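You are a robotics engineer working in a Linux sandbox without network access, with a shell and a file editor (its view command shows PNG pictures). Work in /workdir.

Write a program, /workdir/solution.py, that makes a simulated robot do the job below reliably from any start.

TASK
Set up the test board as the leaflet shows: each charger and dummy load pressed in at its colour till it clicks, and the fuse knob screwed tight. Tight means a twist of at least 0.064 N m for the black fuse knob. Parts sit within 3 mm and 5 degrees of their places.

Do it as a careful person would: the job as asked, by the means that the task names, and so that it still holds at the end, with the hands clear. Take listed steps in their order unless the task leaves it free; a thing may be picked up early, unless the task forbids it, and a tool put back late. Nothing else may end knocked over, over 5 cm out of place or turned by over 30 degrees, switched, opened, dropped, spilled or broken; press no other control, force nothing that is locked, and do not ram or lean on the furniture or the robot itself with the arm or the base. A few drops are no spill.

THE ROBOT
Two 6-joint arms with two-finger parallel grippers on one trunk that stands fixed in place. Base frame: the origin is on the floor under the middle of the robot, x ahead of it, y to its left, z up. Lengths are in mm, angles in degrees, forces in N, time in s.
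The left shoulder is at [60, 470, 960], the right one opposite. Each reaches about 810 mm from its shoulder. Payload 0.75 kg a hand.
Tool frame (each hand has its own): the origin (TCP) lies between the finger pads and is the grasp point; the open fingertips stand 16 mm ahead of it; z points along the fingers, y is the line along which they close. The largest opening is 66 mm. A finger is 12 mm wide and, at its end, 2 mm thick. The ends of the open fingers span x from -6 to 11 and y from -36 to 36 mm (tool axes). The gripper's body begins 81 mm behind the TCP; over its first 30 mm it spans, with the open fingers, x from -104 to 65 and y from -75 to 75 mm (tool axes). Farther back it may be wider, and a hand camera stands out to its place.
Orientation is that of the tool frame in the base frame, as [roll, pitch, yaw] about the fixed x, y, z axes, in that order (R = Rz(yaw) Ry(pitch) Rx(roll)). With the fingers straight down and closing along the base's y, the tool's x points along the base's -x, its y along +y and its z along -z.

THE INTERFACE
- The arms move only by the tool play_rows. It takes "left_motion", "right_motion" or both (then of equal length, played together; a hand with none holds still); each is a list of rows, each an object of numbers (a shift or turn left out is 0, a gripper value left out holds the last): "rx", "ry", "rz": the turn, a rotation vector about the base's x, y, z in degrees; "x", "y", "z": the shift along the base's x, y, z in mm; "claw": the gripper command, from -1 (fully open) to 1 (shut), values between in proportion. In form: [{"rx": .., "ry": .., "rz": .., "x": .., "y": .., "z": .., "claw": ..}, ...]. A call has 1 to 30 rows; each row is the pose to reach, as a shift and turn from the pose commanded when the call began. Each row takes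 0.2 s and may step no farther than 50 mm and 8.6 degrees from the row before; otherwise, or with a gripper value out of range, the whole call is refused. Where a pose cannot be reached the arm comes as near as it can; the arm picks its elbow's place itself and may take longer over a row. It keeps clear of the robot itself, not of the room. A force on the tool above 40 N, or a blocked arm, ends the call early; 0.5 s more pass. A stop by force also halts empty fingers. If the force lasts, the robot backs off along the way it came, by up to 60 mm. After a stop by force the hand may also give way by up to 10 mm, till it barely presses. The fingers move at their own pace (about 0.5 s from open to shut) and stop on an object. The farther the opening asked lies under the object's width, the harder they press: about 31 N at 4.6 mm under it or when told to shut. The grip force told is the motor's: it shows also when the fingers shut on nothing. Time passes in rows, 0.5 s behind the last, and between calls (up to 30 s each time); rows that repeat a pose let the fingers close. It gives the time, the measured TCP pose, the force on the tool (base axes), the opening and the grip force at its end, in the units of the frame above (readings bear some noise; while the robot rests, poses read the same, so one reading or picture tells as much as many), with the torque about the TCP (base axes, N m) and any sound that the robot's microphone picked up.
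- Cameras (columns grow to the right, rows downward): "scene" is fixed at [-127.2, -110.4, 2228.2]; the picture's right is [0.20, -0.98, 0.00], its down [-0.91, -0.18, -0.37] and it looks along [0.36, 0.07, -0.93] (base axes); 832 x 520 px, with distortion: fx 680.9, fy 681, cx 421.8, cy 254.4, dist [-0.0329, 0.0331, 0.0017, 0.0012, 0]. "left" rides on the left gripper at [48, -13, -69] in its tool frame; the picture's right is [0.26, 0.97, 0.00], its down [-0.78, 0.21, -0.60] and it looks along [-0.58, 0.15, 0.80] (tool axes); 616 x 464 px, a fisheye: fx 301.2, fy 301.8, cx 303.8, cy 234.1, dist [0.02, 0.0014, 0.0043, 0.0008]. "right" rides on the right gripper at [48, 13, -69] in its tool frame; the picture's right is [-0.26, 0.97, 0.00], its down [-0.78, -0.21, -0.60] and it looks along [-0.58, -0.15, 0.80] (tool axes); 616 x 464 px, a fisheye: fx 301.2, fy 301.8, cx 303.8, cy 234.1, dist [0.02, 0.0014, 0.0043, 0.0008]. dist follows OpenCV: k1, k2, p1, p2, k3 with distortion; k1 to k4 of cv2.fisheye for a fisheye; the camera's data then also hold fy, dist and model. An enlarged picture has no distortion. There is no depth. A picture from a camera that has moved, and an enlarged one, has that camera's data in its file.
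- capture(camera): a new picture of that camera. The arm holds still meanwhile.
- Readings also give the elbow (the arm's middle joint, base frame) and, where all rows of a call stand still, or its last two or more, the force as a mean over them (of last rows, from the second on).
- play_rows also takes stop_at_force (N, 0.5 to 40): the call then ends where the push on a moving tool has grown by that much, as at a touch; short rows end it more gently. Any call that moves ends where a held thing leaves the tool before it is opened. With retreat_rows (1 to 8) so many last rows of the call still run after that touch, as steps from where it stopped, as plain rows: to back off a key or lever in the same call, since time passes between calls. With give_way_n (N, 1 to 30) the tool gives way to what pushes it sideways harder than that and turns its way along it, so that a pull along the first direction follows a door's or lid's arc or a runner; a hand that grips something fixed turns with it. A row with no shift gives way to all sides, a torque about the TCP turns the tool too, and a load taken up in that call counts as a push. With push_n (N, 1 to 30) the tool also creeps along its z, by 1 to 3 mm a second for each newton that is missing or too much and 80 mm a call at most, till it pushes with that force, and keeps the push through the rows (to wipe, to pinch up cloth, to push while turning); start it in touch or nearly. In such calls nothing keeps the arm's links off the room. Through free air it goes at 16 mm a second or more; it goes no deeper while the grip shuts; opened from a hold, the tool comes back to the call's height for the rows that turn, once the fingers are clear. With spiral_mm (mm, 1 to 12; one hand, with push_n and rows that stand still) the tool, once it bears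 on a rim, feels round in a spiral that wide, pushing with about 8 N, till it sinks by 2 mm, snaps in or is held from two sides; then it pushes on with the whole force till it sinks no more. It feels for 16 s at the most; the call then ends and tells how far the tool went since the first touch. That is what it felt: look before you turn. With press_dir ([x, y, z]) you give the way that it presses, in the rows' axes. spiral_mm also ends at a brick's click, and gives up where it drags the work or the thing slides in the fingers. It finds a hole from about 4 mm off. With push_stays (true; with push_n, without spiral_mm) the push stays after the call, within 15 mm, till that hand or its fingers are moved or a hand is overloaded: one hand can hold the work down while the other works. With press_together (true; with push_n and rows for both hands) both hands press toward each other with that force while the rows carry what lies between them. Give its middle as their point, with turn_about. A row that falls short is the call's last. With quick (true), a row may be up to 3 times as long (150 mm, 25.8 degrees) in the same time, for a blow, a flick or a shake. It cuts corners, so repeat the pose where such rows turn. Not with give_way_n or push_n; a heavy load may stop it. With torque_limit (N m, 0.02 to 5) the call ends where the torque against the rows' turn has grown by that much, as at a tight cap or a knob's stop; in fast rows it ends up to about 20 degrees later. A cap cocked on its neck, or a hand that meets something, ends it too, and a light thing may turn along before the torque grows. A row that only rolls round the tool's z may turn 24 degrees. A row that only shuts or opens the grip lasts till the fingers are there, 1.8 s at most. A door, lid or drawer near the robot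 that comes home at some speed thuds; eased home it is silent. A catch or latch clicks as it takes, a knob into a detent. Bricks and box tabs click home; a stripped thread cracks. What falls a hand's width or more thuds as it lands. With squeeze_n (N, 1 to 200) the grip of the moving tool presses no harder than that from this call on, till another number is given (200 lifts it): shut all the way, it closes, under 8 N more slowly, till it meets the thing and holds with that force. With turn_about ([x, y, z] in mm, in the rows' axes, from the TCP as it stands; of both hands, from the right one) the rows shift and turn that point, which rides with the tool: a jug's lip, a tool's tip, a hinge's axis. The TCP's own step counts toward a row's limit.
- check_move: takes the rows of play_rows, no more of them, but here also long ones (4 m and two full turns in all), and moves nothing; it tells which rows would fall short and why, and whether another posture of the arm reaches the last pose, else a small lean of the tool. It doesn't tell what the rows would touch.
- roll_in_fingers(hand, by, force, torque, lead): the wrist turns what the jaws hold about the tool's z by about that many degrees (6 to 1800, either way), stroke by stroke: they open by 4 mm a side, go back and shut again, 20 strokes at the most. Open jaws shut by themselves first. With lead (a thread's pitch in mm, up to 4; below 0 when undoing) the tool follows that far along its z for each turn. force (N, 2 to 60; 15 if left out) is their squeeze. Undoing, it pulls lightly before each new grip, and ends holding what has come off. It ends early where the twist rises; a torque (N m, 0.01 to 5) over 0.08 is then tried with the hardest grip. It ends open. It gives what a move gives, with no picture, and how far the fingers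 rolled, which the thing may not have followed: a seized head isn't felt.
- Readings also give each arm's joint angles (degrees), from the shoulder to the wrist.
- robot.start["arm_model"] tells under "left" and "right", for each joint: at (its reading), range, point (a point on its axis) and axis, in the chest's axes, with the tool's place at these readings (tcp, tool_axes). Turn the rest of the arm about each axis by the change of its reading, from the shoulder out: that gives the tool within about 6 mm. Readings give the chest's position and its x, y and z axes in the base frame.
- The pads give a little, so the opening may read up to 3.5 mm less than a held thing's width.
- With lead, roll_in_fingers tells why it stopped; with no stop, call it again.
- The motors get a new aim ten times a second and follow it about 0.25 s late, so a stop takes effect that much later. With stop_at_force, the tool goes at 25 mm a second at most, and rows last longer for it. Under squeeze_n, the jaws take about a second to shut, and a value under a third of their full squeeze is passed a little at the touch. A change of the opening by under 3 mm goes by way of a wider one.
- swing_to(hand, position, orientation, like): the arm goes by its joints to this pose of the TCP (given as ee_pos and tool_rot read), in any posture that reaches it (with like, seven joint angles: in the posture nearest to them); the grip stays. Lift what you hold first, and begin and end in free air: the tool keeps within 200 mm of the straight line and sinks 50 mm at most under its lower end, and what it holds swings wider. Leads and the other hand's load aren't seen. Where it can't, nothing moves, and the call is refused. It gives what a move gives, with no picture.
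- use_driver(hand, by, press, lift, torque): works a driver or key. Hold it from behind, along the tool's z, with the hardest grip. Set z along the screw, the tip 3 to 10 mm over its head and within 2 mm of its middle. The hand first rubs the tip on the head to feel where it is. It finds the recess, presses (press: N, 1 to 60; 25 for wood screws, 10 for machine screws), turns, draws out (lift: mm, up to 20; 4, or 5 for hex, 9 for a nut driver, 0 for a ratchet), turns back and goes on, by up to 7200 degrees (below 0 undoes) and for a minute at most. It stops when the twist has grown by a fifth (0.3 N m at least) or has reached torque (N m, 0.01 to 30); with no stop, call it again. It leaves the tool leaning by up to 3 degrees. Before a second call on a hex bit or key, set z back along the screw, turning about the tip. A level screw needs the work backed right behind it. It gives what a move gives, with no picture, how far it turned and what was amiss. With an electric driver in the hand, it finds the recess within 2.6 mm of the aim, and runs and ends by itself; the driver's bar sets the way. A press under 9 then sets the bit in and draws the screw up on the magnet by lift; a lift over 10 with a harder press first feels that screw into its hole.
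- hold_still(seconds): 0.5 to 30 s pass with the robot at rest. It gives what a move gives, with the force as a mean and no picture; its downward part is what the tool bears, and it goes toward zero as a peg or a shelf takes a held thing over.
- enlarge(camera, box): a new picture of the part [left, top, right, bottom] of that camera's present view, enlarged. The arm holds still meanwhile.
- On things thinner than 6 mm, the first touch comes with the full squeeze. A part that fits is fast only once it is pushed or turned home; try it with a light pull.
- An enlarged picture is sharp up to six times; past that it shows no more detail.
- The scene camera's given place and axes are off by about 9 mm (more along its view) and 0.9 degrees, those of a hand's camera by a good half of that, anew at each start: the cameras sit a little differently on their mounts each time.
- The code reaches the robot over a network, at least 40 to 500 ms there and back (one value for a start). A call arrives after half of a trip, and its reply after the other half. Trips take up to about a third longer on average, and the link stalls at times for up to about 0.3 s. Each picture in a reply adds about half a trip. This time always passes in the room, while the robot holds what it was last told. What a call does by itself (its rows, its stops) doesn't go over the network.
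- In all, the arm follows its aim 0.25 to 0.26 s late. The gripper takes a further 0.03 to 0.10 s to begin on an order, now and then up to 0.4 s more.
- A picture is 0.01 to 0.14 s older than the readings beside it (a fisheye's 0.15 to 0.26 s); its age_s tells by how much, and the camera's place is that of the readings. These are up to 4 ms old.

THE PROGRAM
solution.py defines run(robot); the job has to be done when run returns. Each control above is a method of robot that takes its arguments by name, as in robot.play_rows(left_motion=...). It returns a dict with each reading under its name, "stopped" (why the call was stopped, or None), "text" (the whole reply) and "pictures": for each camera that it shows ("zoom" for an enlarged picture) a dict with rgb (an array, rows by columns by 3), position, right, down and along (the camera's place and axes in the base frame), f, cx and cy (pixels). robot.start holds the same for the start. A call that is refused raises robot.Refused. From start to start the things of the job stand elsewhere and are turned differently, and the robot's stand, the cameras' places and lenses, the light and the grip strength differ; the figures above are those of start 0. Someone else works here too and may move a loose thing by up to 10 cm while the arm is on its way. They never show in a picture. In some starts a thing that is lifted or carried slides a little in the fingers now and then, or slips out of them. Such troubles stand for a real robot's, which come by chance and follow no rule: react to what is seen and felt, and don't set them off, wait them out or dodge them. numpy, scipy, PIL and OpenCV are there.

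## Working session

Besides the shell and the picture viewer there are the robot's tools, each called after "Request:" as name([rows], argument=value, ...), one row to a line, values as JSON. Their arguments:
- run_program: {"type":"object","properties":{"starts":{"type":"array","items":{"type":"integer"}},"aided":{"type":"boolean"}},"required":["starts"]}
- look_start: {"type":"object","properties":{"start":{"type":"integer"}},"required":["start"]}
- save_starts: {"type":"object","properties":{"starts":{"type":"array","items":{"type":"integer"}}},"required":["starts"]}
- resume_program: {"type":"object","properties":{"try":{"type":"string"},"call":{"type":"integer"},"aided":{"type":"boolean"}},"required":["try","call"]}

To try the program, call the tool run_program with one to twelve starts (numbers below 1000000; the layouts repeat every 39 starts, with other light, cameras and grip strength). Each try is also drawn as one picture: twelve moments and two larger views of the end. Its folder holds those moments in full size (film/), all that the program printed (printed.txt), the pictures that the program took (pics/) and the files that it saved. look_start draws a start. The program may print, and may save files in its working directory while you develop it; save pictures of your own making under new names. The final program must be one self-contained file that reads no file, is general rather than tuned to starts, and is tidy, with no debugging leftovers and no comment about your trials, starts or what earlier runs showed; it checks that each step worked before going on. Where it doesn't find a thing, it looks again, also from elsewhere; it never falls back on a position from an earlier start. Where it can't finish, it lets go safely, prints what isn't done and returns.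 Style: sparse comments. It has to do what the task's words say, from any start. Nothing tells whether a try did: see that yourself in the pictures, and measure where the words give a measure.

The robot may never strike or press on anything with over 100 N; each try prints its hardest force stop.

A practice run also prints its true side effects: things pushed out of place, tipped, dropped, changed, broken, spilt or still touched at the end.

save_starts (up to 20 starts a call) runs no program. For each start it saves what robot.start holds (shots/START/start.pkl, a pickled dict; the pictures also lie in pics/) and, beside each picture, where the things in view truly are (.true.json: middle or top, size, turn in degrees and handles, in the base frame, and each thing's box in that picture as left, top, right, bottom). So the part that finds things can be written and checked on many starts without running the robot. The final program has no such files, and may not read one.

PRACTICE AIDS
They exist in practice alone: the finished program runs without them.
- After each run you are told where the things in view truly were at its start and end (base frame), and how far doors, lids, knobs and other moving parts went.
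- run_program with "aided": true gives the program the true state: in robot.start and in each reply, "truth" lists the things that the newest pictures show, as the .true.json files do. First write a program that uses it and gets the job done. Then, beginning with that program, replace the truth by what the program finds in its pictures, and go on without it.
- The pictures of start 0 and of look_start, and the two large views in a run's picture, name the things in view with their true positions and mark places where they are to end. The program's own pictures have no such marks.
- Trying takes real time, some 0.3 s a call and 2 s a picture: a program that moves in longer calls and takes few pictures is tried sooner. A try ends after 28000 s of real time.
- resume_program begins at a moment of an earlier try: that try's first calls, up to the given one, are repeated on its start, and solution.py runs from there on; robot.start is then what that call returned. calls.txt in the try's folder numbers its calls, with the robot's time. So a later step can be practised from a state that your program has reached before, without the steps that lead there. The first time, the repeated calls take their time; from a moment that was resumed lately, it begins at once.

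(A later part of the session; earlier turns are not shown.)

```bash
cd /workdir/dev; cat src/c_arm.py
```

```text
# ---------------------------------------------------------------- arms

UPPER, FORE, HAND = np.array([60.0, 0, 300]), 300.0, 199.7
JOINT_LOW = np.array([-170, -95, 24, -160, 14, -168.0])
JOINT_HIGH = np.array([170, 66, 165, 160, 118, 168.0])
FRICTION = np.array([0.28, 0.6, 0.4, 0.16, 0.16, 0.2])      # lag of a moving joint, degrees
STIFFNESS = np.array([80, 200, 200, 60, 80, 17.0])          # N m per radian
PACE = np.array([0.25, 0.25, 0.25, 0.18, 0.18, 0.15])        # rows per degree
OPEN = 66.0
ZOOM_FIELD = np.array([255.0, 195])                         # how far from a picture's centre zooms reach
PAD = np.array([4.0, 0, 11])                                # middle of the pads' touch, in the tool's frame


def shoulder(side):
    return np.array([60.0, 470 * SIDES[side], 959.9])


def parked(side):
    return np.array([-70.0 * SIDES[side], -40, 122, 0, 98, 0])


def spin(axis, angle):
    """Rotation matrices about y (axis 1) or z (axis 2) for any array of angles."""
    angle = np.radians(angle)
    i, j = (2, 0) if axis == 1 else (0, 1)
    R = np.zeros(np.shape(angle) + (3, 3))
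    R[..., axis, axis] = 1
    R[..., i, i] = R[..., j, j] = np.cos(angle)
    R[..., j, i], R[..., i, j] = np.sin(angle), -np.sin(angle)
    return R


def chain(side, q):
    """Elbow, wrist and tool pose for joint angles (last axis)."""
    q = np.moveaxis(np.asarray(q, float), -1, 0)
    waist = spin(2, q[0])
    elbow = shoulder(side) + waist @ spin(1, q[1]) @ UPPER
    fore = waist @ spin(1, q[1] + q[2])
    wrist = elbow + FORE * fore[..., 2]
    T = np.zeros(q.shape[1:] + (4, 4))
    T[..., :3, :3] = fore @ spin(2, q[3]) @ spin(1, q[4]) @ spin(2, q[5])
    T[..., :3, 3], T[..., 3, 3] = wrist + HAND * T[..., :3, 2], 1
    return elbow, wrist, T


def forward(side, q):
    return chain(side, q)[2]


def inverse(side, T):
    """Joint angles (elbow up, wrist bent forward) for tool poses; a stretched elbow where out of reach."""
    w = T[..., :3, 3] - HAND * T[..., :3, 2] - shoulder(side)
    a, d, lean = norm(UPPER), norm(w), np.degrees(np.arctan2(UPPER[0], UPPER[2]))
    bend = np.arccos(np.clip((d ** 2 - a ** 2 - FORE ** 2) / (2 * a * FORE), -1, 1))
    upper = np.arctan2(norm(w[..., :2]), w[..., 2]) - np.arctan2(FORE * np.sin(bend), a + FORE * np.cos(bend))
    q = [heading(w), np.degrees(upper) - lean, np.degrees(bend) + lean]
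    M = np.swapaxes(spin(2, q[0]) @ spin(1, q[1] + q[2]), -1, -2) @ T[..., :3, :3]
    q += [heading(M[..., :, 2]), np.degrees(np.arccos(np.clip(M[..., 2, 2], -1, 1))),
          np.degrees(np.arctan2(M[..., 2, 1], -M[..., 2, 0]))]
    return np.stack(q, -1)


def jacobian(side, q, point):
    """Millimetres of a point that rides on the tool, and degrees of turn, per degree of each joint."""
    T = forward(side, q)
    moves = forward(side, q + 1e-3 * np.eye(6)) @ inv(T)
    return np.array([np.r_[apply(M, point) - point, rotvec(M[:3, :3])] for M in moves]).T / 1e-3


def tool_axes(yaw, tilt=0.0, roll=0.0):
    """Fingers down, leaning by tilt toward the heading yaw, then rolled about their own axis."""
    return spin(2, yaw) @ spin(1, 180 - np.asarray(tilt, float)) @ spin(2, roll)


# Sections of a finger (z, then the extent in x and in y) and boxes around the rest of the hand, in the tool's frame.
FINGER = np.array([(16.5, -1, 11, 0, 2.5), (-33, -18, 18, 3, 20), (-48, -26, 30, 5, 27), (-81, -25, 26, 6, 29)])
HAND_BOXES = [((-26, -79, -104), (26, 79, -77)), ((36, -28, -94), (70, 28, -62)), ((-109, -26, -151), (-30, 26, -104)),
              ((-40, -45, -170), (45, 45, -104)), ((-38, -38, -240), (38, 38, -170))]


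def shell(low, high, step):
    """Points on the surface of a box."""
    points = np.array(list(itertools.product(*(np.linspace(a, b, int(np.ceil((b - a) / step)) + 1) for a, b in zip(low, high)))))
    return points[np.any(np.isclose(points, low) | np.isclose(points, high), 1)]


def finger_points():
    points = []
    for z in np.r_[16.5:-20:-4, -26:-82:-7.5]:
        x0, x1, y0, y1 = (np.interp(-z, -FINGER[:, 0], column) for column in FINGER.T[1:])
        points.append(np.insert(shell((x0, y0), (x1, y1), 6 if z > -20 else 13), 2, z, 1))
    return np.vstack(points)


FINGER_POINTS = finger_points()
BODY_POINTS = np.vstack([shell(low, high, 18 if high[2] > -80 else 28) for low, high in HAND_BOXES])


def hand_points(width):
    finger = FINGER_POINTS + Y * width / 2
    return np.vstack([finger, finger * (1, -1, 1), BODY_POINTS])


class Arm:
    """One arm, with what has been learned about its joint offsets, camera mount and friction."""

    def __init__(self, robot, side):
        self.robot, self.side = robot, side
        self.offset, self.mount = np.zeros(6), np.eye(4)
        self.sag, self.friction = np.zeros(6), FRICTION.copy()
        self.white, self.sounds = None, []
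        self.part, self.held = None, None
        self.read(robot.start)
        self.command = self.q.copy()
        self.lens = robot.start["pictures"][side]
        self.camera_place = inv(forward(side, self.q)) @ View(self.lens).T

    def read(self, reply):
        R = Rotation.from_euler("xyz", reply[self.side + "_tool_rot"], degrees=True).as_matrix()
        self.q = inverse(self.side, pose(reply[self.side + "_ee_pos"], R))
        self.force = np.array(reply[self.side + "_ft_force"])
        self.torque = np.array(reply[self.side + "_ft_torque"])
        self.width = reply[self.side + "_gripper_width"]
        self.reply = reply
        self.sounds += " ".join(row for row in reply["text"].splitlines() if row.startswith("heard")).split()[1:]

    @property
    def tool(self):
        return forward(self.side, self.q + self.offset)

    @property
    def camera(self):
        return self.camera_place @ self.mount

    def joints(self, T):
        return inverse(self.side, T) - self.offset

    def reaches(self, T, margin=0.0):
        q = self.joints(T)
        return np.all((q > JOINT_LOW + margin) & (q < JOINT_HIGH - margin), axis=-1)

    def play(self, commands, width=None, **options):
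        return play({self: commands}, width, **options)

    def anchor(self):
        """Makes the robot's commanded pose a known one; only for free air."""
        T = forward(self.side, self.q)
        angles = Rotation.from_matrix(T[:3, :3]).as_euler("xyz", degrees=True)
        self.command = self.q.copy()
        self.read(self.robot.swing_to(hand=self.side, position=T[:3, 3].tolist(), orientation=angles.tolist()))

    def lead(self, q, way=0):
        """How far the command must be ahead of joints that move that way; the shoulder's grows with its load."""
        out = norm((chain(self.side, q)[1] - shoulder(self.side))[:2]) / 400 - 1
        return self.sag + way * self.friction + np.array([0, 0.68, 0, 0, 0, 0]) * out * (0.55 * way - 1)

    def follow(self, path, learn=True, width=None, **options):
        """Moves along joint positions, leading each joint by its sag and friction."""
        commands, start, last, way = [], self.q, self.q, np.zeros(6)
        for q in path:
            way = np.where(np.abs(q - last) > 0.02, np.sign(q - last), way)
            commands.append(q + self.lead(q, way))
            last = q
        stopped = self.play(commands + commands[-1:], width, **options)
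        if learn and not stopped:
            error = (self.command - self.q - self.lead(self.q, way)) * np.abs(way)
            if np.abs(self.q - start).max() > 4:
                self.sag = self.sag + 0.85 * error
            else:
                self.sag = self.sag + 0.35 * error
                self.friction = np.clip(self.friction + 0.35 * error * way, 0.5 * FRICTION, 1.7 * FRICTION)
        return stopped

    def straight(self, T, step=20.0, start=None):
        """Joint positions along the straight line to a pose."""
        start = self.tool if start is None else start
        distance, angle = gap(start, T)
        turn = rotvec(T[:3, :3] @ start[:3, :3].T)
        parts = np.linspace(0, 1, int(max(distance / step, angle / (0.3 * step))) + 2)[1:]
        return self.joints(np.array([pose(start[:3, 3] + t * (T[:3, 3] - start[:3, 3]), rot(t * turn) @ start[:3, :3])
                                     for t in parts]))

    def move(self, T, step=20.0, **options):
        path = self.straight(T, step)
        if np.abs(np.diff(np.vstack([self.q, path]), axis=0)).max() > 40 or path[:, 2].min() < 13:
            raise Trouble("the arm cannot follow that line")
        self.go(path, **options)

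    def go(self, path, **options):
        if self.follow(path, **options):
            raise Trouble("the arm was stopped: " + self.reply["stopped"])

    def settle(self, T, point=PAD, within=(1.0, 1.5), angle=1.5, tries=8, glide=Z):
        """Corrects in small steps, each with few joints, till the tool's point is where the pose puts it.

        within gives the tolerances across the direction glide and in height."""
        weights = np.diag(1 / np.r_[within[0], within, [angle] * 3])
        weights[:2, 2] = -glide[:2] / glide[2] / within[0]
        for attempt in range(tries + 1):
            now = self.tool
            miss = weights @ np.r_[apply(T, point) - apply(now, point), rotvec(T[:3, :3] @ now[:3, :3].T)]
            worst = max(norm(miss[:2]), abs(miss[2]), norm(miss[3:]))
            if worst < 1 + 0.06 * attempt or attempt == tries:
                return worst
            J = weights @ jacobian(self.side, self.q + self.offset, apply(now, point))
            options = []
            for used in itertools.product((0, 1), repeat=6):
                step = np.linalg.lstsq(J * used, miss, rcond=None)[0]
                options.append((norm(miss - J @ step) ** 2 + 0.1 ** 2 * ((J * used) ** 2).sum(), step))
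            self.go([self.q + min(options[1:], key=lambda option: option[0])[1]])

    def strain(self, force, point, q=None):
        """How far the joints' commands must lead for a point of the tool to push with that force."""
        q = (self.q if q is None else q) + self.offset
        return np.degrees(np.degrees(jacobian(self.side, q, point)[:3]).T @ force / 1000 / STIFFNESS)

    def grip(self, width, **options):
        self.play([self.command] * 4, width, **options)

    def outline(self, width):
        """Points on the hand and on what it holds, in the tool's frame."""
        points = hand_points(width)
        return points if self.part is None else np.vstack([points, apply(self.held, self.part.kind.shell)])

    def mask_hand(self, view, tool, width, grow):
        for sign in (-1, 1):
            finger = (FINGER_POINTS + Y * width / 2) * (1, sign, 1)
            for piece in (finger[finger[:, 2] > -34], finger[finger[:, 2] < -33]):
                view.hide(apply(tool, piece), grow)

    def sight(self, tools, points, width=OPEN):
        """The share of the points that the camera would see from each of the tool poses."""
        view = View(self.lens, self.camera)
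        self.mask_hand(view, np.eye(4), width, 3)
        if self.part is not None:
            view.hide(apply(self.held, self.part.kind.hull))
        pixels = view.project((points - tools[:, None, :3, 3]) @ tools[:, :3, :3])
        return (view.free(pixels) & np.all(np.abs(pixels - view.centre) < ZOOM_FIELD, -1)).mean(1)

    def look(self, points):
        """An enlarged picture around the points."""
        whole = View(self.lens, self.tool @ self.camera)
        pixels = np.clip(whole.project(points), whole.centre - ZOOM_FIELD, whole.centre + ZOOM_FIELD)
        half = whole.size * np.clip((np.ptp(pixels, axis=0) / whole.size).max(), 0.16, (2 * ZOOM_FIELD / whole.size).min()) / 2
        slack = ZOOM_FIELD - half
        middle = np.clip((pixels.min(0) + pixels.max(0)) / 2, whole.centre - slack, whole.centre + slack)
        box = [int(v) for v in np.r_[middle - half, middle + half]]
        view = View(self.robot.enlarge(camera=self.side, box=box)["pictures"]["zoom"], white=self.white)
        view.arm, view.q, view.told = self, self.q, inv(forward(self.side, self.q)) @ view.T
        self.place(view)
        self.mask_hand(view, self.tool, self.width, 4)
        return view

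    def place(self, view):
        view.T = forward(self.side, view.q + self.offset) @ view.told @ self.mount


def play(moves, width=None, **options):
    """Plays joint commands for one arm or both as rows; returns why the robot stopped, if it did."""
    arms = list(moves)
    path = [np.array([arm.command for arm in arms])]
    for step in np.stack(list(moves.values()), 1):
        probes = np.linspace(path[-1], step, 5)
        gaps = np.array([gap(*forward(arm.side, probes[k:k + 2, i])) for i, arm in enumerate(arms) for k in range(4)])
        n = int(max(4 * (gaps / (42, 7)).max(), np.abs(step - path[-1]).max() / 9)) + 1
        path += list(np.linspace(path[-1], step, n + 1)[1:])
    for k in range(1, len(path), 30):
        chunk, motions = np.swapaxes(path[k:k + 30], 0, 1), {}
        for arm, commands in zip(arms, chunk):
            start, rows = forward(arm.side, arm.command), []
            for T in forward(arm.side, commands):
                values = np.r_[T[:3, 3] - start[:3, 3], rotvec(T[:3, :3] @ start[:3, :3].T)]
                rows.append(dict(zip(("x", "y", "z", "rx", "ry", "rz"), values.round(3).tolist())))
                if width is not None:
                    rows[-1]["claw"] = float(np.clip(1 - 2 * width / OPEN, -1, 1))
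            motions[arm.side + "_motion"] = rows
        reply = arms[0].robot.play_rows(**motions, **options)
        for arm, commands in zip(arms, chunk):
            arm.read(reply)
            arm.command = arm.q.copy() if "now the measured" in (reply["stopped"] or "") else commands[-1]
        if reply["stopped"]:
            return reply["stopped"]
    return None
```

```bash
cd /workdir/dev; cat src/d_board.py src/e_parts.py
```

```text
# ---------------------------------------------------------------- colours

def tints(rgb):
    """Warmth, coolness and lightness as logarithms, so that shade changes only the last."""
    logs = np.log(rgb + 3.0)
    return np.stack([logs[..., 0] - logs[..., 1], logs[..., 2] - logs[..., 1], logs[..., 1]], -1)


def guess_white(rgb):
    """How white would look in a picture, judged from the wood of the bench."""
    t = tints(rgb.reshape(-1, 3))
    wood = t[(t[:, 0] > 0.15) & (t[:, 0] < 0.6) & (t[:, 1] < -0.7) & (t[:, 2] > 3.3)]
    warm, _, light = np.median(wood, 0) if len(wood) > 1500 else (0.3, 0, 4.4)
    return np.array([warm - 0.45, 0.12, light + 0.55])


def colour_maps(rgb, white):
    """Masks of the materials on the bench."""
    warm, cool, light = np.moveaxis(tints(rgb) - (guess_white(rgb) if white is None else white), -1, 0)
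    neutral = (np.abs(warm) < 0.3) & (cool > -0.16) & (cool < 0.35)
    return {"red": (warm > 0.8) & (cool > -0.6),
            "green": (warm < -0.12) & (cool < -0.25),
            "blue": (warm < -0.25) & (cool > 0.42),
            "yellow": (warm < 0.32) & (warm > -0.05) & (cool < -0.72),
            "white": neutral & (light > np.where(cool - warm < 0.16, -1.05, -0.4)),
            "grey": neutral & (cool - warm >= 0.16) & (light > -1.5) & (light <= -0.4),
            "black": (light < -1.15) & (np.abs(warm) < 0.35) & (cool > -0.4) & (cool < 0.4),
            "bench": (warm >= 0.32) & (warm < 0.8) & (cool < -0.72),
            "block": (warm > 0.1) & (warm < 0.4) & (cool > -0.55) & (cool < -0.16) & (light > -1.3)}


class Plan:
    """A view laid flat on a level, as a grid over the base frame's x (rows) and y (columns)."""

    def __init__(self, view, z, low, high, cell):
        self.low, self.cell = np.array(low, float), cell
        x, y = np.meshgrid(*(np.arange(a, b, cell) for a, b in zip(low, high)), indexing="ij")
        self.points = np.stack([x, y, 0 * x + z], -1)
        pixels = view.project(self.points)
        self.seen = view.free(pixels) & ((self.points - view.eye) @ view.T[:3, 2] > 10)
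        self.rgb = sample(view.image(0.6), pixels)
        self.maps = {name: m & self.seen for name, m in colour_maps(self.rgb, view.white).items()}

    def matches(self, paint, radius, yaws, keep):
        """The best places (x, y, yaw) for a flat pattern; paint(x, y) gives each material's weights."""
        n = int(radius / self.cell)
        x, y = np.meshgrid(*[np.arange(-n, n + 1) * self.cell] * 2, indexing="ij")
        scores = []
        for c, s in zip(np.cos(np.radians(yaws)), np.sin(np.radians(yaws))):
            pattern = paint(c * x + s * y, c * y - s * x)
            scores.append(sum(cv2.filter2D(self.maps[name].astype(np.float32), -1, weights.astype(np.float32),
                                           borderType=cv2.BORDER_CONSTANT) for name, weights in pattern.items()))
        scores, found = np.array(scores), []
        for _ in range(keep):
            k, i, j = np.unravel_index(scores.argmax(), scores.shape)
            found.append((np.r_[self.points[i, j, :2], yaws[k]], scores[k, i, j]))
            m = int(25 / self.cell)
            scores[np.abs(wrap(yaws - yaws[k])) < 15, max(i - m, 0):i + m, max(j - m, 0):j + m] = -1
        return found


# ---------------------------------------------------------------- the board

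BOARD_HALF, BOARD_TOP = np.array([189.8, 55.0]), TABLE + 45
SOCKETS = {colour: np.array([-150.0 + 60 * i, 10, 0]) for i, colour in enumerate(COLOURS)}
FUSE = np.array([153.0, 10, 0])
BOARD_BOX = corners((*-BOARD_HALF, -45), (*BOARD_HALF, 0))
BOARD_EDGES = np.vstack(
    [rectangle((0, 0, 0), BOARD_HALF, 3, 6), circle(FUSE - 0.1, 15.8, 30, -1) * (1, 1, 0, 1, 1, 1, 1, 1)]
    + [part for s in SOCKETS.values() for part in (
        rectangle(s - 0.11 * Y, (24.26, 20.3), 6, 3, 1), rectangle(s - 36.13 * Y, (24.49, 7.5), 2.5, 3),
        circle(s - 9.5 * X, 3.15, 10, -1), circle(s + 9.5 * X, 3.15, 10, -1))])


def board_pose(place):
    return flat_pose(place[0], place[1], BOARD_TOP, place[2])


def place_of(T):
    return np.r_[T[:2, 3], heading(T[:3, 0])]


def paint_board(x, y):
    pattern = {c: (np.abs(x - s[0]) < 24) & (np.abs(y + 26) < 7.5) for c, s in SOCKETS.items()}
    pattern["white"] = pattern["white"] | np.any([(np.abs(x - s[0]) < 24) & (np.abs(y - 10) < 20) for s in SOCKETS.values()], 0)
    pattern["grey"] = (np.abs(x) < BOARD_HALF[0]) & (np.abs(y) < BOARD_HALF[1]) & ~np.any(list(pattern.values()), 0)
    return {name: m / m.sum() * (0.25 if name in ("white", "grey") else 0.125) for name, m in pattern.items()}


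def fit_board(view, T, rough=False, **options):
    reaches = (30, 20, 12, 8, 5, 3, 2, 2) if rough else (8, 5, 3, 2, 2)
    return fit_edges([view], lambda eye: BOARD_EDGES, T, reaches, **options)


def white_of(view, T):
    """How white looks in a view, taken from the plates of the sockets."""
    pixels = view.project(apply(T, np.vstack([rectangle(s, (21, 17), 3, 6)[:, :3] for s in SOCKETS.values()])))
    return np.median(tints(sample(view.image(1.0), pixels[view.free(pixels)][None])[0]), 0)


def search_board(view, near=None, **options):
    """The best fit of the board anywhere on the bench, or around a place where it should be."""
    if near is None:
        plan, yaws = Plan(view, BOARD_TOP, (100, -500), (950, 600), 4.0), np.arange(0, 360, 4.0)
    else:
        plan, yaws = Plan(view, BOARD_TOP, near[:2] - 320, near[:2] + 320, 4.0), near[2] + np.arange(-42, 43, 3.0)
    fits = [fit_board(view, board_pose(place), True, **options) for place, _ in plan.matches(paint_board, 200, yaws, 3)]
    return max(fits, key=Fit.merit)


def calibrate(arms, sightings, place):
    """Fits the arms' joint offsets and camera mounts to sightings (arm, view, board in the camera); returns the board's place."""
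    def misses(x):
        B, out = board_pose(place + x[:3]), [x[:3] / (20, 20, 1.2)]
        for arm, own in zip(arms, x[3:].reshape(-1, 12)):
            out.append(own / (2, 0.5, 0.5, 3, 3, 3, 5, 5, 5, 0.4, 0.4, 0.4))
            mount = pose(own[6:9], rot(own[9:]))
            for view, seen in [s[1:] for s in sightings if s[0] is arm]:
                found = forward(arm.side, view.q + own[:6]) @ view.told @ mount @ seen
                out.append(np.r_[(found[:3, 3] - B[:3, 3]) / 0.3, rotvec(found[:3, :3] @ B[:3, :3].T) / 0.1])
        return np.concatenate(out)
    result = least_squares(misses, np.zeros(3 + 12 * len(arms)), loss="soft_l1", f_scale=2.0)
    for arm, own in zip(arms, result.x[3:].reshape(-1, 12)):
        arm.offset, arm.mount = own[:6], pose(own[6:9], rot(own[9:]))
    return place + result.x[:3], result.cost

# ---------------------------------------------------------------- the parts

OUTLINE, CREASE, STEM, PORT, FIN = range(5)


def with_sense(edges, eye, middle):
    """Marks on which side of each edge the middle of its solid lies."""
    edges[:, 6] = np.sign((np.cross(eye - edges[:, :3], edges[:, 3:6]) * (middle - edges[:, :3])).sum(1))
    return edges


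def box_edges(eye, low, high, radius, step):
    """The edges of a rounded box that show from the eye."""
    middle, half = (np.array(high) + low) / 2, (np.array(high) - low) / 2
    found = [np.zeros((0, 8))]
    for k, a, b in itertools.product(range(3), (-1, 1), (-1, 1)):
        along, u, v = np.eye(3)[[k, k - 2, k - 1]] * [[1], [a], [b]]
        centre = middle + (u + v) * (half - radius)
        sight = eye - centre
        showing = [sight @ face > radius for face in (u, v)]
        if any(showing):
            out = unit(u + v if all(showing) else u * (sight @ v) - v * (sight @ u))
            centre = centre + radius * out * np.sign(out @ (u + v))
            reach = along * (half[k] - radius - 0.5)
            found.append(line(centre - reach, centre + reach, step, 0, CREASE if all(showing) else OUTLINE))
    return with_sense(np.vstack(found), eye, middle)


def rod_edges(eye, foot, radius, length, step):
    """The two sides of an upright rod, and those parts of its rims that show from the eye."""
    side = unit(np.cross(Z, eye - foot))
    lean = min(radius / max(norm((eye - foot)[:2]), 1e-3), 1)
    found = [line(p + Z * 0.5, p + Z * (length - 0.5), step) for p in
             foot + radius * (np.outer((-1, 1), side) * np.sqrt(1 - lean ** 2) + np.cross(side, Z) * lean) if lean < 0.9]
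    for end, facing in ((foot, eye[2] < foot[2]), (foot + Z * length, eye[2] > foot[2] + length)):
        rim = circle(end, radius, int(6.3 * radius / step))
        near = ((eye - rim[:, :3]) * (rim[:, :3] - end)).sum(1) > 0
        rim[:, 7] = np.where(near & facing, CREASE, OUTLINE)
        found.append(rim[facing | near])
    return with_sense(np.vstack(found), eye, foot + Z * length / 2)


def behind_box(eye, points, low, high):
    rays = points - eye
    ends = (np.array([low, high])[:, None] - eye) / np.where(np.abs(rays) < 1e-9, 1e-9, rays)
    enter, leave = ends.min(0).max(1), ends.max(0).min(1)
    return (enter < leave) & (enter < 1) & (leave > 0)


class Kind:
    """The shape of a part. Its frame lies in the middle of the face that seats, with z up and x along the wider side."""

    def __init__(self, name, half, height, stem_half, stem):
        self.name, self.half, self.height, self.stem = name, np.array(half, float), height, stem
        self.low, self.high = np.r_[-self.half, 0], np.r_[self.half, height]
        self.middle, self.tip = Z * height / 2, -Z * stem
        self.body = corners(self.low, self.high)
        if name == "knob":
            self.body = np.vstack([circle(Z * z, half[0], 16)[:, :3] for z in (0, height)])
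        self.stem_box = corners((-stem_half[0], -stem_half[1], -stem), (*stem_half, 0))
        self.hull = np.vstack([self.body, self.stem_box])
        self.shell = np.vstack([shell(self.low, self.high, 9), shell(*self.stem_box[[0, -1]], 9)])

    def fins(self, eye):
        """The rims of a load's cooling fins, which are brighter than the gaps between them."""
        rims = np.vstack([rectangle(Z * (z + 0.7 * up), self.half, 1.5, 3.0, -up, FIN) for z in range(15, 32, 4) for up in (-1, 1)][1:])
        return rims[(unit(eye - rims[:, :3]) * np.cross(rims[:, 3:6], Z)).sum(1) > 0.3]

    def edges(self, eye, stem=True):
        if self.name == "knob":
            body = rod_edges(eye, Z * 0.3, 12.9, self.height - 0.6, 1.5)
            extra = [rod_edges(eye, -8 * Z, 5, 8, 1.5), rod_edges(eye, self.tip, 2.5, self.stem - 8, 1.5)]
        elif self.name == "load":
            body = np.vstack([box_edges(eye, self.low, (*self.half, 12), 1.2, 1.0), box_edges(eye, (*-self.half, 34), self.high, 1.0, 1.0)])
            body = body[(body[:, 7] == OUTLINE) & ~behind_box(eye, body[:, :3], self.low + (0.5, 0.5, 13), self.high - 0.5)]
            body = np.vstack([body, self.fins(eye)])
            extra = [box_edges(eye, *self.stem_box[[0, -1]], 0.3, 1.2)]
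        else:
            body = box_edges(eye, self.low, self.high, 0.3, 2.0)
            extra = [rod_edges(eye, X * x + self.tip, 2, self.stem, 1.8) for x in (-9.5, 9.5)]
            if eye[2] > self.height + 10:
                body = np.vstack([body, rectangle(Z * self.height, (6.6, 3.6), 2.5, 1.0, 0, PORT)])
        if not stem:
            return body
        extra = np.vstack(extra)
        extra[:, 7] = STEM
        return np.vstack([body, extra[~behind_box(eye, extra[:, :3], self.low - 0.3, self.high)]])


CHARGER = Kind("charger", (18, 12), 44.0, (11.5, 2), 19.0)
LOAD = Kind("load", (11, 7), 38.0, (4.15, 1.25), 6.5)
KNOB = Kind("knob", (13, 13), 18.0, (3.5, 3.5), 19.0)


def painted(view, kind, T, origin, size, k):
    """The coloured surface of a part, drawn k times as large as in the view."""
    canvas = np.zeros((size, size), np.uint8)
    layers = [(kind.body, 1)]
    if kind is LOAD:
        layers = [(corners((*-kind.half, a), (*kind.half, b)), ink) for a, b, ink in ((0, 12, 1), (14, 34, 0), (34, 38, 1))]
        layers = layers if apply(inv(T), view.eye)[2] > 20 else layers[::-1]
    for points, ink in layers:
        cv2.fillConvexPoly(canvas, np.round((view.outline(apply(T, points)) - origin) * k * 8).astype(np.int32), ink, shift=3)
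    return canvas


def align(view, part, guesses, span, level=True):
    """Slides each guessed pose over the patch of the part's colour; returns (score, pose), best first."""
    kind, found = part.kind, []
    anchor = apply(guesses[0], kind.middle)
    k, half = 1.3 / view.scale(anchor), int(1.3 * norm(kind.high - kind.middle)) + 10
    corner = view.project(anchor) - (half + int(1.3 * span)) / k
    evidence = (2 * view.material(part.colour).astype(np.float32) - 1) * (view.hidden == 0)
    window = cv2.warpAffine(cv2.GaussianBlur(evidence, (0, 0), max(0.5 / k, 0.3)), np.c_[k * np.eye(2), -k * corner],
                            (2 * (half + int(1.3 * span)),) * 2)
    for T in guesses:
        middle = apply(T, kind.middle)
        inner = painted(view, kind, T, view.project(middle) - half / k, 2 * half, k)
        ring = cv2.dilate(inner, np.ones((9, 9), np.uint8)) - inner
        template = inner / max(inner.sum(), 1) * 0.6 - ring / max(ring.sum(), 1) * 0.4
        _, score, _, best = cv2.minMaxLoc(cv2.matchTemplate(window, template.astype(np.float32), cv2.TM_CCORR))
        ray = view.ray(corner + (np.array(best) + half) / k)
        normal = Z if level else ray
        found.append((score, shifted(T, view.eye + ray * ((middle - view.eye) @ normal) / (ray @ normal) - middle)))
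    return sorted(found, key=lambda item: -item[0])


def fit_part(view, part, T, stem=True, **options):
    """Fits a part's outline to the patch of its colour, then all its edges to the picture."""
    def outline(eye):
        edges = part.kind.edges(eye, False)
        return edges[edges[:, 7] == OUTLINE]

    def everything(eye):
        edges = part.kind.edges(eye, stem)
        edges[:, 6] *= edges[:, 7] == FIN
        return edges
    options.setdefault("prior", T)
    reaches = [r for r in (26, 17, 11, 7) if r < 2.5 * view.scale(T[:3, 3])]
    snug = fit_edges([view.stencil(part.colour)], outline, T, reaches + [5], **options).T
    return max(fit_edges([view], everything, snug, reaches[-2:] + [5, 3, 2, 2], **options),
               fit_edges([view], everything, T, reaches + [5, 3, 2, 2], **options), key=Fit.merit)


def fit_held(view, part, tool, held):
    """The pose of a part between the fingers, which may have slid or swung about their closing line."""
    view = view.unhidden()
    T, pad, y = tool @ held, apply(tool, PAD), tool[:3, 1]
    ranked = align(view, part, [shifted(turned(T, y * swing, pad), tool[:3, 2] * slide)
                                for swing in (0, -8, 8, -16, 16, -26, 26) for slide in (0, -4, 4)], 10, False)
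    options = dict(sigma=(6, 1.5, 6, 2, 12, 2), axes=tool[:3, :3], prior=T)
    fits = [fit_part(view, part, guess, **options) for guess in [T] + [guess for _, guess in ranked[:4]]]
    return max(fits, key=Fit.merit), ranked[0][0]


class Part:
    """A thing to be mounted; T is where it was last seen."""

    def __init__(self, kind, colour):
        self.kind, self.colour, self.name = kind, colour, colour + " " + kind.name
        self.T, self.done = None, False
```

```bash
cd /workdir/dev; cat src/f_bench.py src/i_job.py; cat e16.py x_log.py build.sh lib.py viz.py lay.py out.sh
```

```text
# ---------------------------------------------------------------- the bench

GRID_LOW, GRID_HIGH, CELL = np.array([0.0, -800]), np.array([1000.0, 900]), 2.0
GRID = np.stack(np.meshgrid(*(np.arange(a, b, CELL) for a, b in zip(GRID_LOW, GRID_HIGH)), [TABLE], indexing="ij"), -1)[:, :, 0]
BLOCK_HALF, BLOCK_TOP = np.array([75.0, 100]), TABLE + 26
BLOCK_BOX = corners((*-BLOCK_HALF, -26), (*BLOCK_HALF, 0))
ROLL_TOP = TABLE + 48
ROLL_BOX = np.vstack([circle(Z * z, 60.5, 24)[:, :3] for z in (0, -48)])


def cells(points):
    index = np.clip(np.round((points[..., :2] - GRID_LOW) / CELL).astype(int), 0, np.array(GRID.shape[:2]) - 1)
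    return index[..., 0], index[..., 1]


def footprint(points):
    out = np.zeros(GRID.shape[:2], np.uint8)
    outline = cv2.convexHull(((points[:, :2] - GRID_LOW) / CELL)[:, ::-1].astype(np.float32))
    return cv2.fillConvexPoly(out, np.round(outline * 8).astype(np.int32), 1, shift=3) > 0


class Relief:
    """Heights over the bench, grown sideways by several margins."""

    def __init__(self, heights, margins=(2, 4, 6, 10), above=2.5):
        self.margins = np.array(margins)
        self.layers = np.dstack([cv2.dilate(heights, disc(m / CELL)) for m in margins]) + above

    def room(self, tools, points):
        """The widest margin that the points keep at each tool pose, or 0."""
        world = points @ np.swapaxes(tools[..., :3, :3], -1, -2) + tools[..., None, :3, 3]
        return ((world[..., 2:] > self.layers[cells(world)]).all(-2) * self.margins).max(-1)


class Bench:
    """Where the things are, and which parts of the bench have been seen bare."""

    def __init__(self):
        self.board, self.blocks, self.roll = None, [], None
        self.parts = [Part(kind, colour) for kind in (CHARGER, LOAD) for colour in COLOURS] + [Part(KNOB, "black")]
        self.seen, self.bare = np.zeros((2,) + GRID.shape[:2], bool)

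    def solids(self, without=()):
        """The convex pieces of all known things."""
        found = [apply(T, BLOCK_BOX) for T in self.blocks]
        found += [apply(T, box) for T, box, name in ((self.board, BOARD_BOX, "board"), (self.roll, ROLL_BOX, "roll"))
                  if T is not None and name not in without]
        return found + [apply(part.T, piece) for part in self.parts if part.T is not None and part not in without
                        for piece in (part.kind.body, part.kind.stem_box)]

    def note_bare(self, view):
        known = np.zeros_like(view.hidden)
        for solid in self.solids():
            known |= view.mask(solid)
        known = cv2.dilate(known, disc(2 + 4 * view.scale(view.on_level(view.centre, TABLE))))
        pixels = view.project(GRID)
        seen = view.free(pixels) & ((GRID - view.eye) @ view.T[:3, 2] > 10)
        self.seen |= seen
        self.bare |= seen & (sample((view.material("bench") | known).astype(np.uint8), pixels) > 0)

    def heights(self, without=()):
        """What isn't known counts as tall where it joins the things behind and beside the bench."""
        unknown = cv2.morphologyEx((~self.bare).astype(np.uint8), cv2.MORPH_OPEN, disc(3)) > 0
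        labels = ndimage.label(unknown)[0]
        x, y = GRID[..., 0], GRID[..., 1]
        tall = (labels == labels[-1, 0]) & unknown & ((x > 600) | (y > 560) | (self.seen & (x > 330)))
        heights = (TABLE + np.select([tall, x < 185, unknown & (x > 290)], [280, 95, 55], unknown * 6.0)).astype(np.float32)
        for solid in self.solids(without):
            covered = footprint(solid)
            heights[covered] = np.maximum(heights[covered], solid[:, 2].max())
        return heights

# ---------------------------------------------------------------- the job

OVERVIEWS = {"left": [(460, 130), (520, 410)], "right": [(460, -30), (520, -310)]}


def patch(centre, half, n=7):
    """A square grid of points around a centre."""
    steps = np.linspace(-half, half, n)
    return np.array([(x, y, 0) for x in steps for y in steps]) + centre


class Job:
    def __init__(self, robot):
        self.arms = [Arm(robot, side) for side in SIDES]
        self.bench = Bench()
        self.random = np.random.default_rng(1)

    # Moving and looking

    def ways_up(self, arm, q):
        """Ways from joint positions into freer air, each as (straight part, further positions)."""
        T = forward(arm.side, q + arm.offset)
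        hub = np.r_[q[0], 0, 100, 0, 75, q[5]]
        ways = [([q], []), ([q], [hub])]
        for rise in (40, 90, 150):
            path = np.vstack([q, arm.straight(shifted(T, Z * rise), 22, T)])
            if path[:, 2].min() > 16 and path[:, 4].min() > 7 and np.abs(np.diff(path, axis=0)).max() < 25:
                ways += [(list(path) + [path[-1]], more) for more in ([], [hub])]
        return ways

    def travel(self, arm, goal, width=None):
        """Takes an arm to joint positions on a way that keeps clear of everything; the other arm makes room."""
        for other in self.arms:
            if other is not arm and norm(other.q - parked(other.side)) > 8 and np.any(goal != parked(arm.side)):
                self.park(other)
        relief = Relief(self.bench.heights([arm.part]), (4, 10, 20), 10)
        points, options = arm.outline(max(arm.width, width or 0)), []
        for (up, out), (down, back) in itertools.product(self.ways_up(arm, arm.q), self.ways_up(arm, goal)):
            stops = [up[-1]] + out + back + [down[-1]]
            middle = [q for a, b in zip(stops, stops[1:]) for q in np.linspace(a, b, int(np.abs((b - a) * PACE).max()) + 2)[1:]]
            room = relief.room(forward(arm.side, np.array(middle) + arm.offset), points).min()
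            options.append((len(up + middle + down) - 2.5 * room + 1000 * (room == 0), up[1:] + middle + down[-2::-1]))
        cost, path = min(options, key=lambda option: option[0])
        if cost > 900:
            raise Trouble("there is no clear way for the " + arm.side + " arm")
        arm.go(path, width=width)

    def park(self, arm):
        self.travel(arm, parked(arm.side))

    def viewpoints(self, arm, points, distance, lowest):
        """Clear and reachable tool poses that face the points, with the share of them that each shows."""
        n, draw, target = 2500, self.random.uniform, points.mean(0)
        T = np.tile(np.eye(4), (n, 1, 1))
        T[:, :3, :3] = tool_axes(heading(target - shoulder(arm.side)) + draw(-80, 80, n), draw(-20, 40, n), draw(-130, 130, n))
        aim = unit(Z + draw(0.3, 1.6, (n, 1)) * arm.camera[:3, 2])
        T[:, :3, 3] = target - np.einsum("nij,nj->ni", T[:, :3, :3], arm.camera[:3, 3] + aim * draw(*distance, (n, 1)))
        T = T[arm.reaches(T, 6) & (T[:, 2, 3] > lowest) & (T[:, 1, 3] < 500) & (T[:, 0, 3] > 240)]
        T = T[Relief(self.bench.heights([arm.part]), (30,), 30).room(T, arm.outline(OPEN)) > 0]
        if not len(T):
            raise Trouble("there is no place to look from")
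        return T, arm.sight(T, points, OPEN if arm.part is None else arm.width)

    def overlook(self, arm, points, distance, lowest=880):
        """A picture of the points from as straight above as can be."""
        T, shown = self.viewpoints(arm, points, distance, lowest)
        steep = unit((T @ arm.camera)[:, :3, 3] - points.mean(0))[:, 2]
        best = np.argmax(shown + 1.5 * steep - np.abs(arm.joints(T) - arm.q).max(1) / 900)
        self.travel(arm, arm.joints(T[best]), OPEN if arm.part is None else None)
        return arm.look(points)

    def overviews(self, arm):
        return [self.overlook(arm, patch((*centre, TABLE), 240), (430, 560), 1075) for centre in OVERVIEWS[arm.side]]

    def sight_board(self, arm, count):
        """Looks at the board from postures that differ as much as can be."""
        points = apply(self.bench.board, BOARD_BOX * (1.15, 1.6, 1))
        T, shown = self.viewpoints(arm, apply(self.bench.board, BOARD_EDGES[::12, :3]), (230, 350), 940)
        Q = arm.joints(T[shown >= np.quantile(shown, 0.6)])
        chosen = [np.argmax(norm(Q - Q.mean(0)))]
        while len(chosen) < count:
            chosen.append(np.argmax(np.min([norm((Q - Q[k]) * (2, 1.5, 1, 1.5, 1.5, 0.7)) for k in chosen], 0)))
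        for k in sorted(chosen, key=lambda k: Q[k, 5]):
            self.travel(arm, Q[k], OPEN)
            view = arm.look(points)
            fit = search_board(view, place_of(self.bench.board), sigma=(30, 30, 15, 5, 5, 5))
            if fit.share > 0.75 and fit.count > 200:
                view.white = arm.white = white_of(view, fit.T)
                yield arm, view, inv(view.T) @ fit.T

    def prepare(self):
        """Finds the board, and learns from it how the arms and their cameras truly stand."""
        bench, views, sightings = self.bench, [], []
        for arm in self.arms:
            arm.anchor()
        for arm in self.arms:
            views += self.overviews(arm)
        fit = max((search_board(view, sigma=(40, 40, 15, 4, 4, 10)) for view in views[::2]), key=Fit.merit)
        if fit.share < 0.6:
            raise Trouble("the board was not found")
        bench.board = board_pose(place_of(fit.T))
        for arm in self.arms[::-1]:
            sightings += self.sight_board(arm, 4)
        place, cost = calibrate(self.arms, sightings, place_of(bench.board))
        bench.board = board_pose(place)
        for view in views + [view for _, view, _ in sightings]:
            view.arm.place(view)
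            view.white, view.masks = view.arm.white, None
        return views, sightings, cost
def run(robot):
    job=Job(robot); views,S,cost=job.prepare()
    print(place_of(job.bench.board),round(cost,1),len(S))
    pickle.dump(dict(views=[strip(v) for v in views],sight=[(a.side,strip(v),v.q,v.told,s) for a,v,s in S],board=job.bench.board,cal=[(a.offset,a.mount,a.white) for a in job.arms]),open('log.pkl','wb'))

import pickle
np.set_printoptions(precision=2,suppress=True,linewidth=200)
def strip(v):
    return dict(rgb=v.rgb,f=v.f[0],cx=v.centre[0],cy=v.centre[1],position=v.eye,right=v.T[:3,0],down=v.T[:3,1],along=v.T[:3,2],hidden=v.hidden,white=v.white)
#!/bin/bash
# build.sh [experiment.py]
cd /workdir/dev; cat src/*.py $1 > ../solution.py; python3 -m py_compile ../solution.py && wc -l ../solution.py
import glob,pickle,json,time
for _f in sorted(glob.glob('/workdir/dev/src/*.py')): exec(compile(open(_f).read(),_f,'exec'))
exec(open('/workdir/dev/viz.py').read())
np.set_printoptions(precision=2,suppress=True,linewidth=200)
import cv2, numpy as np
def draw(view, model, T, gain=1.5, im=None, col=(0,255,255)):
    if im is None: im=cv2.convertScaleAbs(view.rgb[...,::-1],alpha=gain)
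    e=model(apply(inv(T),view.eye))
    for u in view.project(apply(T,e[:,:3])):
        if view.inside(u): cv2.circle(im,tuple(np.round(u*8).astype(int)),8,col if view.free(u) else (255,0,255),-1,cv2.LINE_AA,3)
    return im
def sheet(ims,cols,name='/workdir/v/a.png',size=None):
    size=size or ims[0].shape[1::-1]
    ims=[i if i.shape[1::-1]==tuple(size) else cv2.resize(i,tuple(size),interpolation=cv2.INTER_AREA) for i in ims]
    while len(ims)%cols: ims.append(ims[0]*0)
    cv2.imwrite(name,np.vstack([np.hstack(ims[i:i+cols]) for i in range(0,len(ims),cols)]))
import json,glob
def truth(s):
    out={}
    for c in ('scene','left','right'):
        for t in json.load(open(f'/workdir/shots/{s}/pics/000_{c}.true.json'))['things']: out.setdefault(t['name'],t)
    return out
#!/bin/bash
cd /workdir; d=$(ls -d runs/* | tail -1); echo $d; sed -n '/=====/,$p' $d/printed.txt | cut -c1-${1:-210}
```

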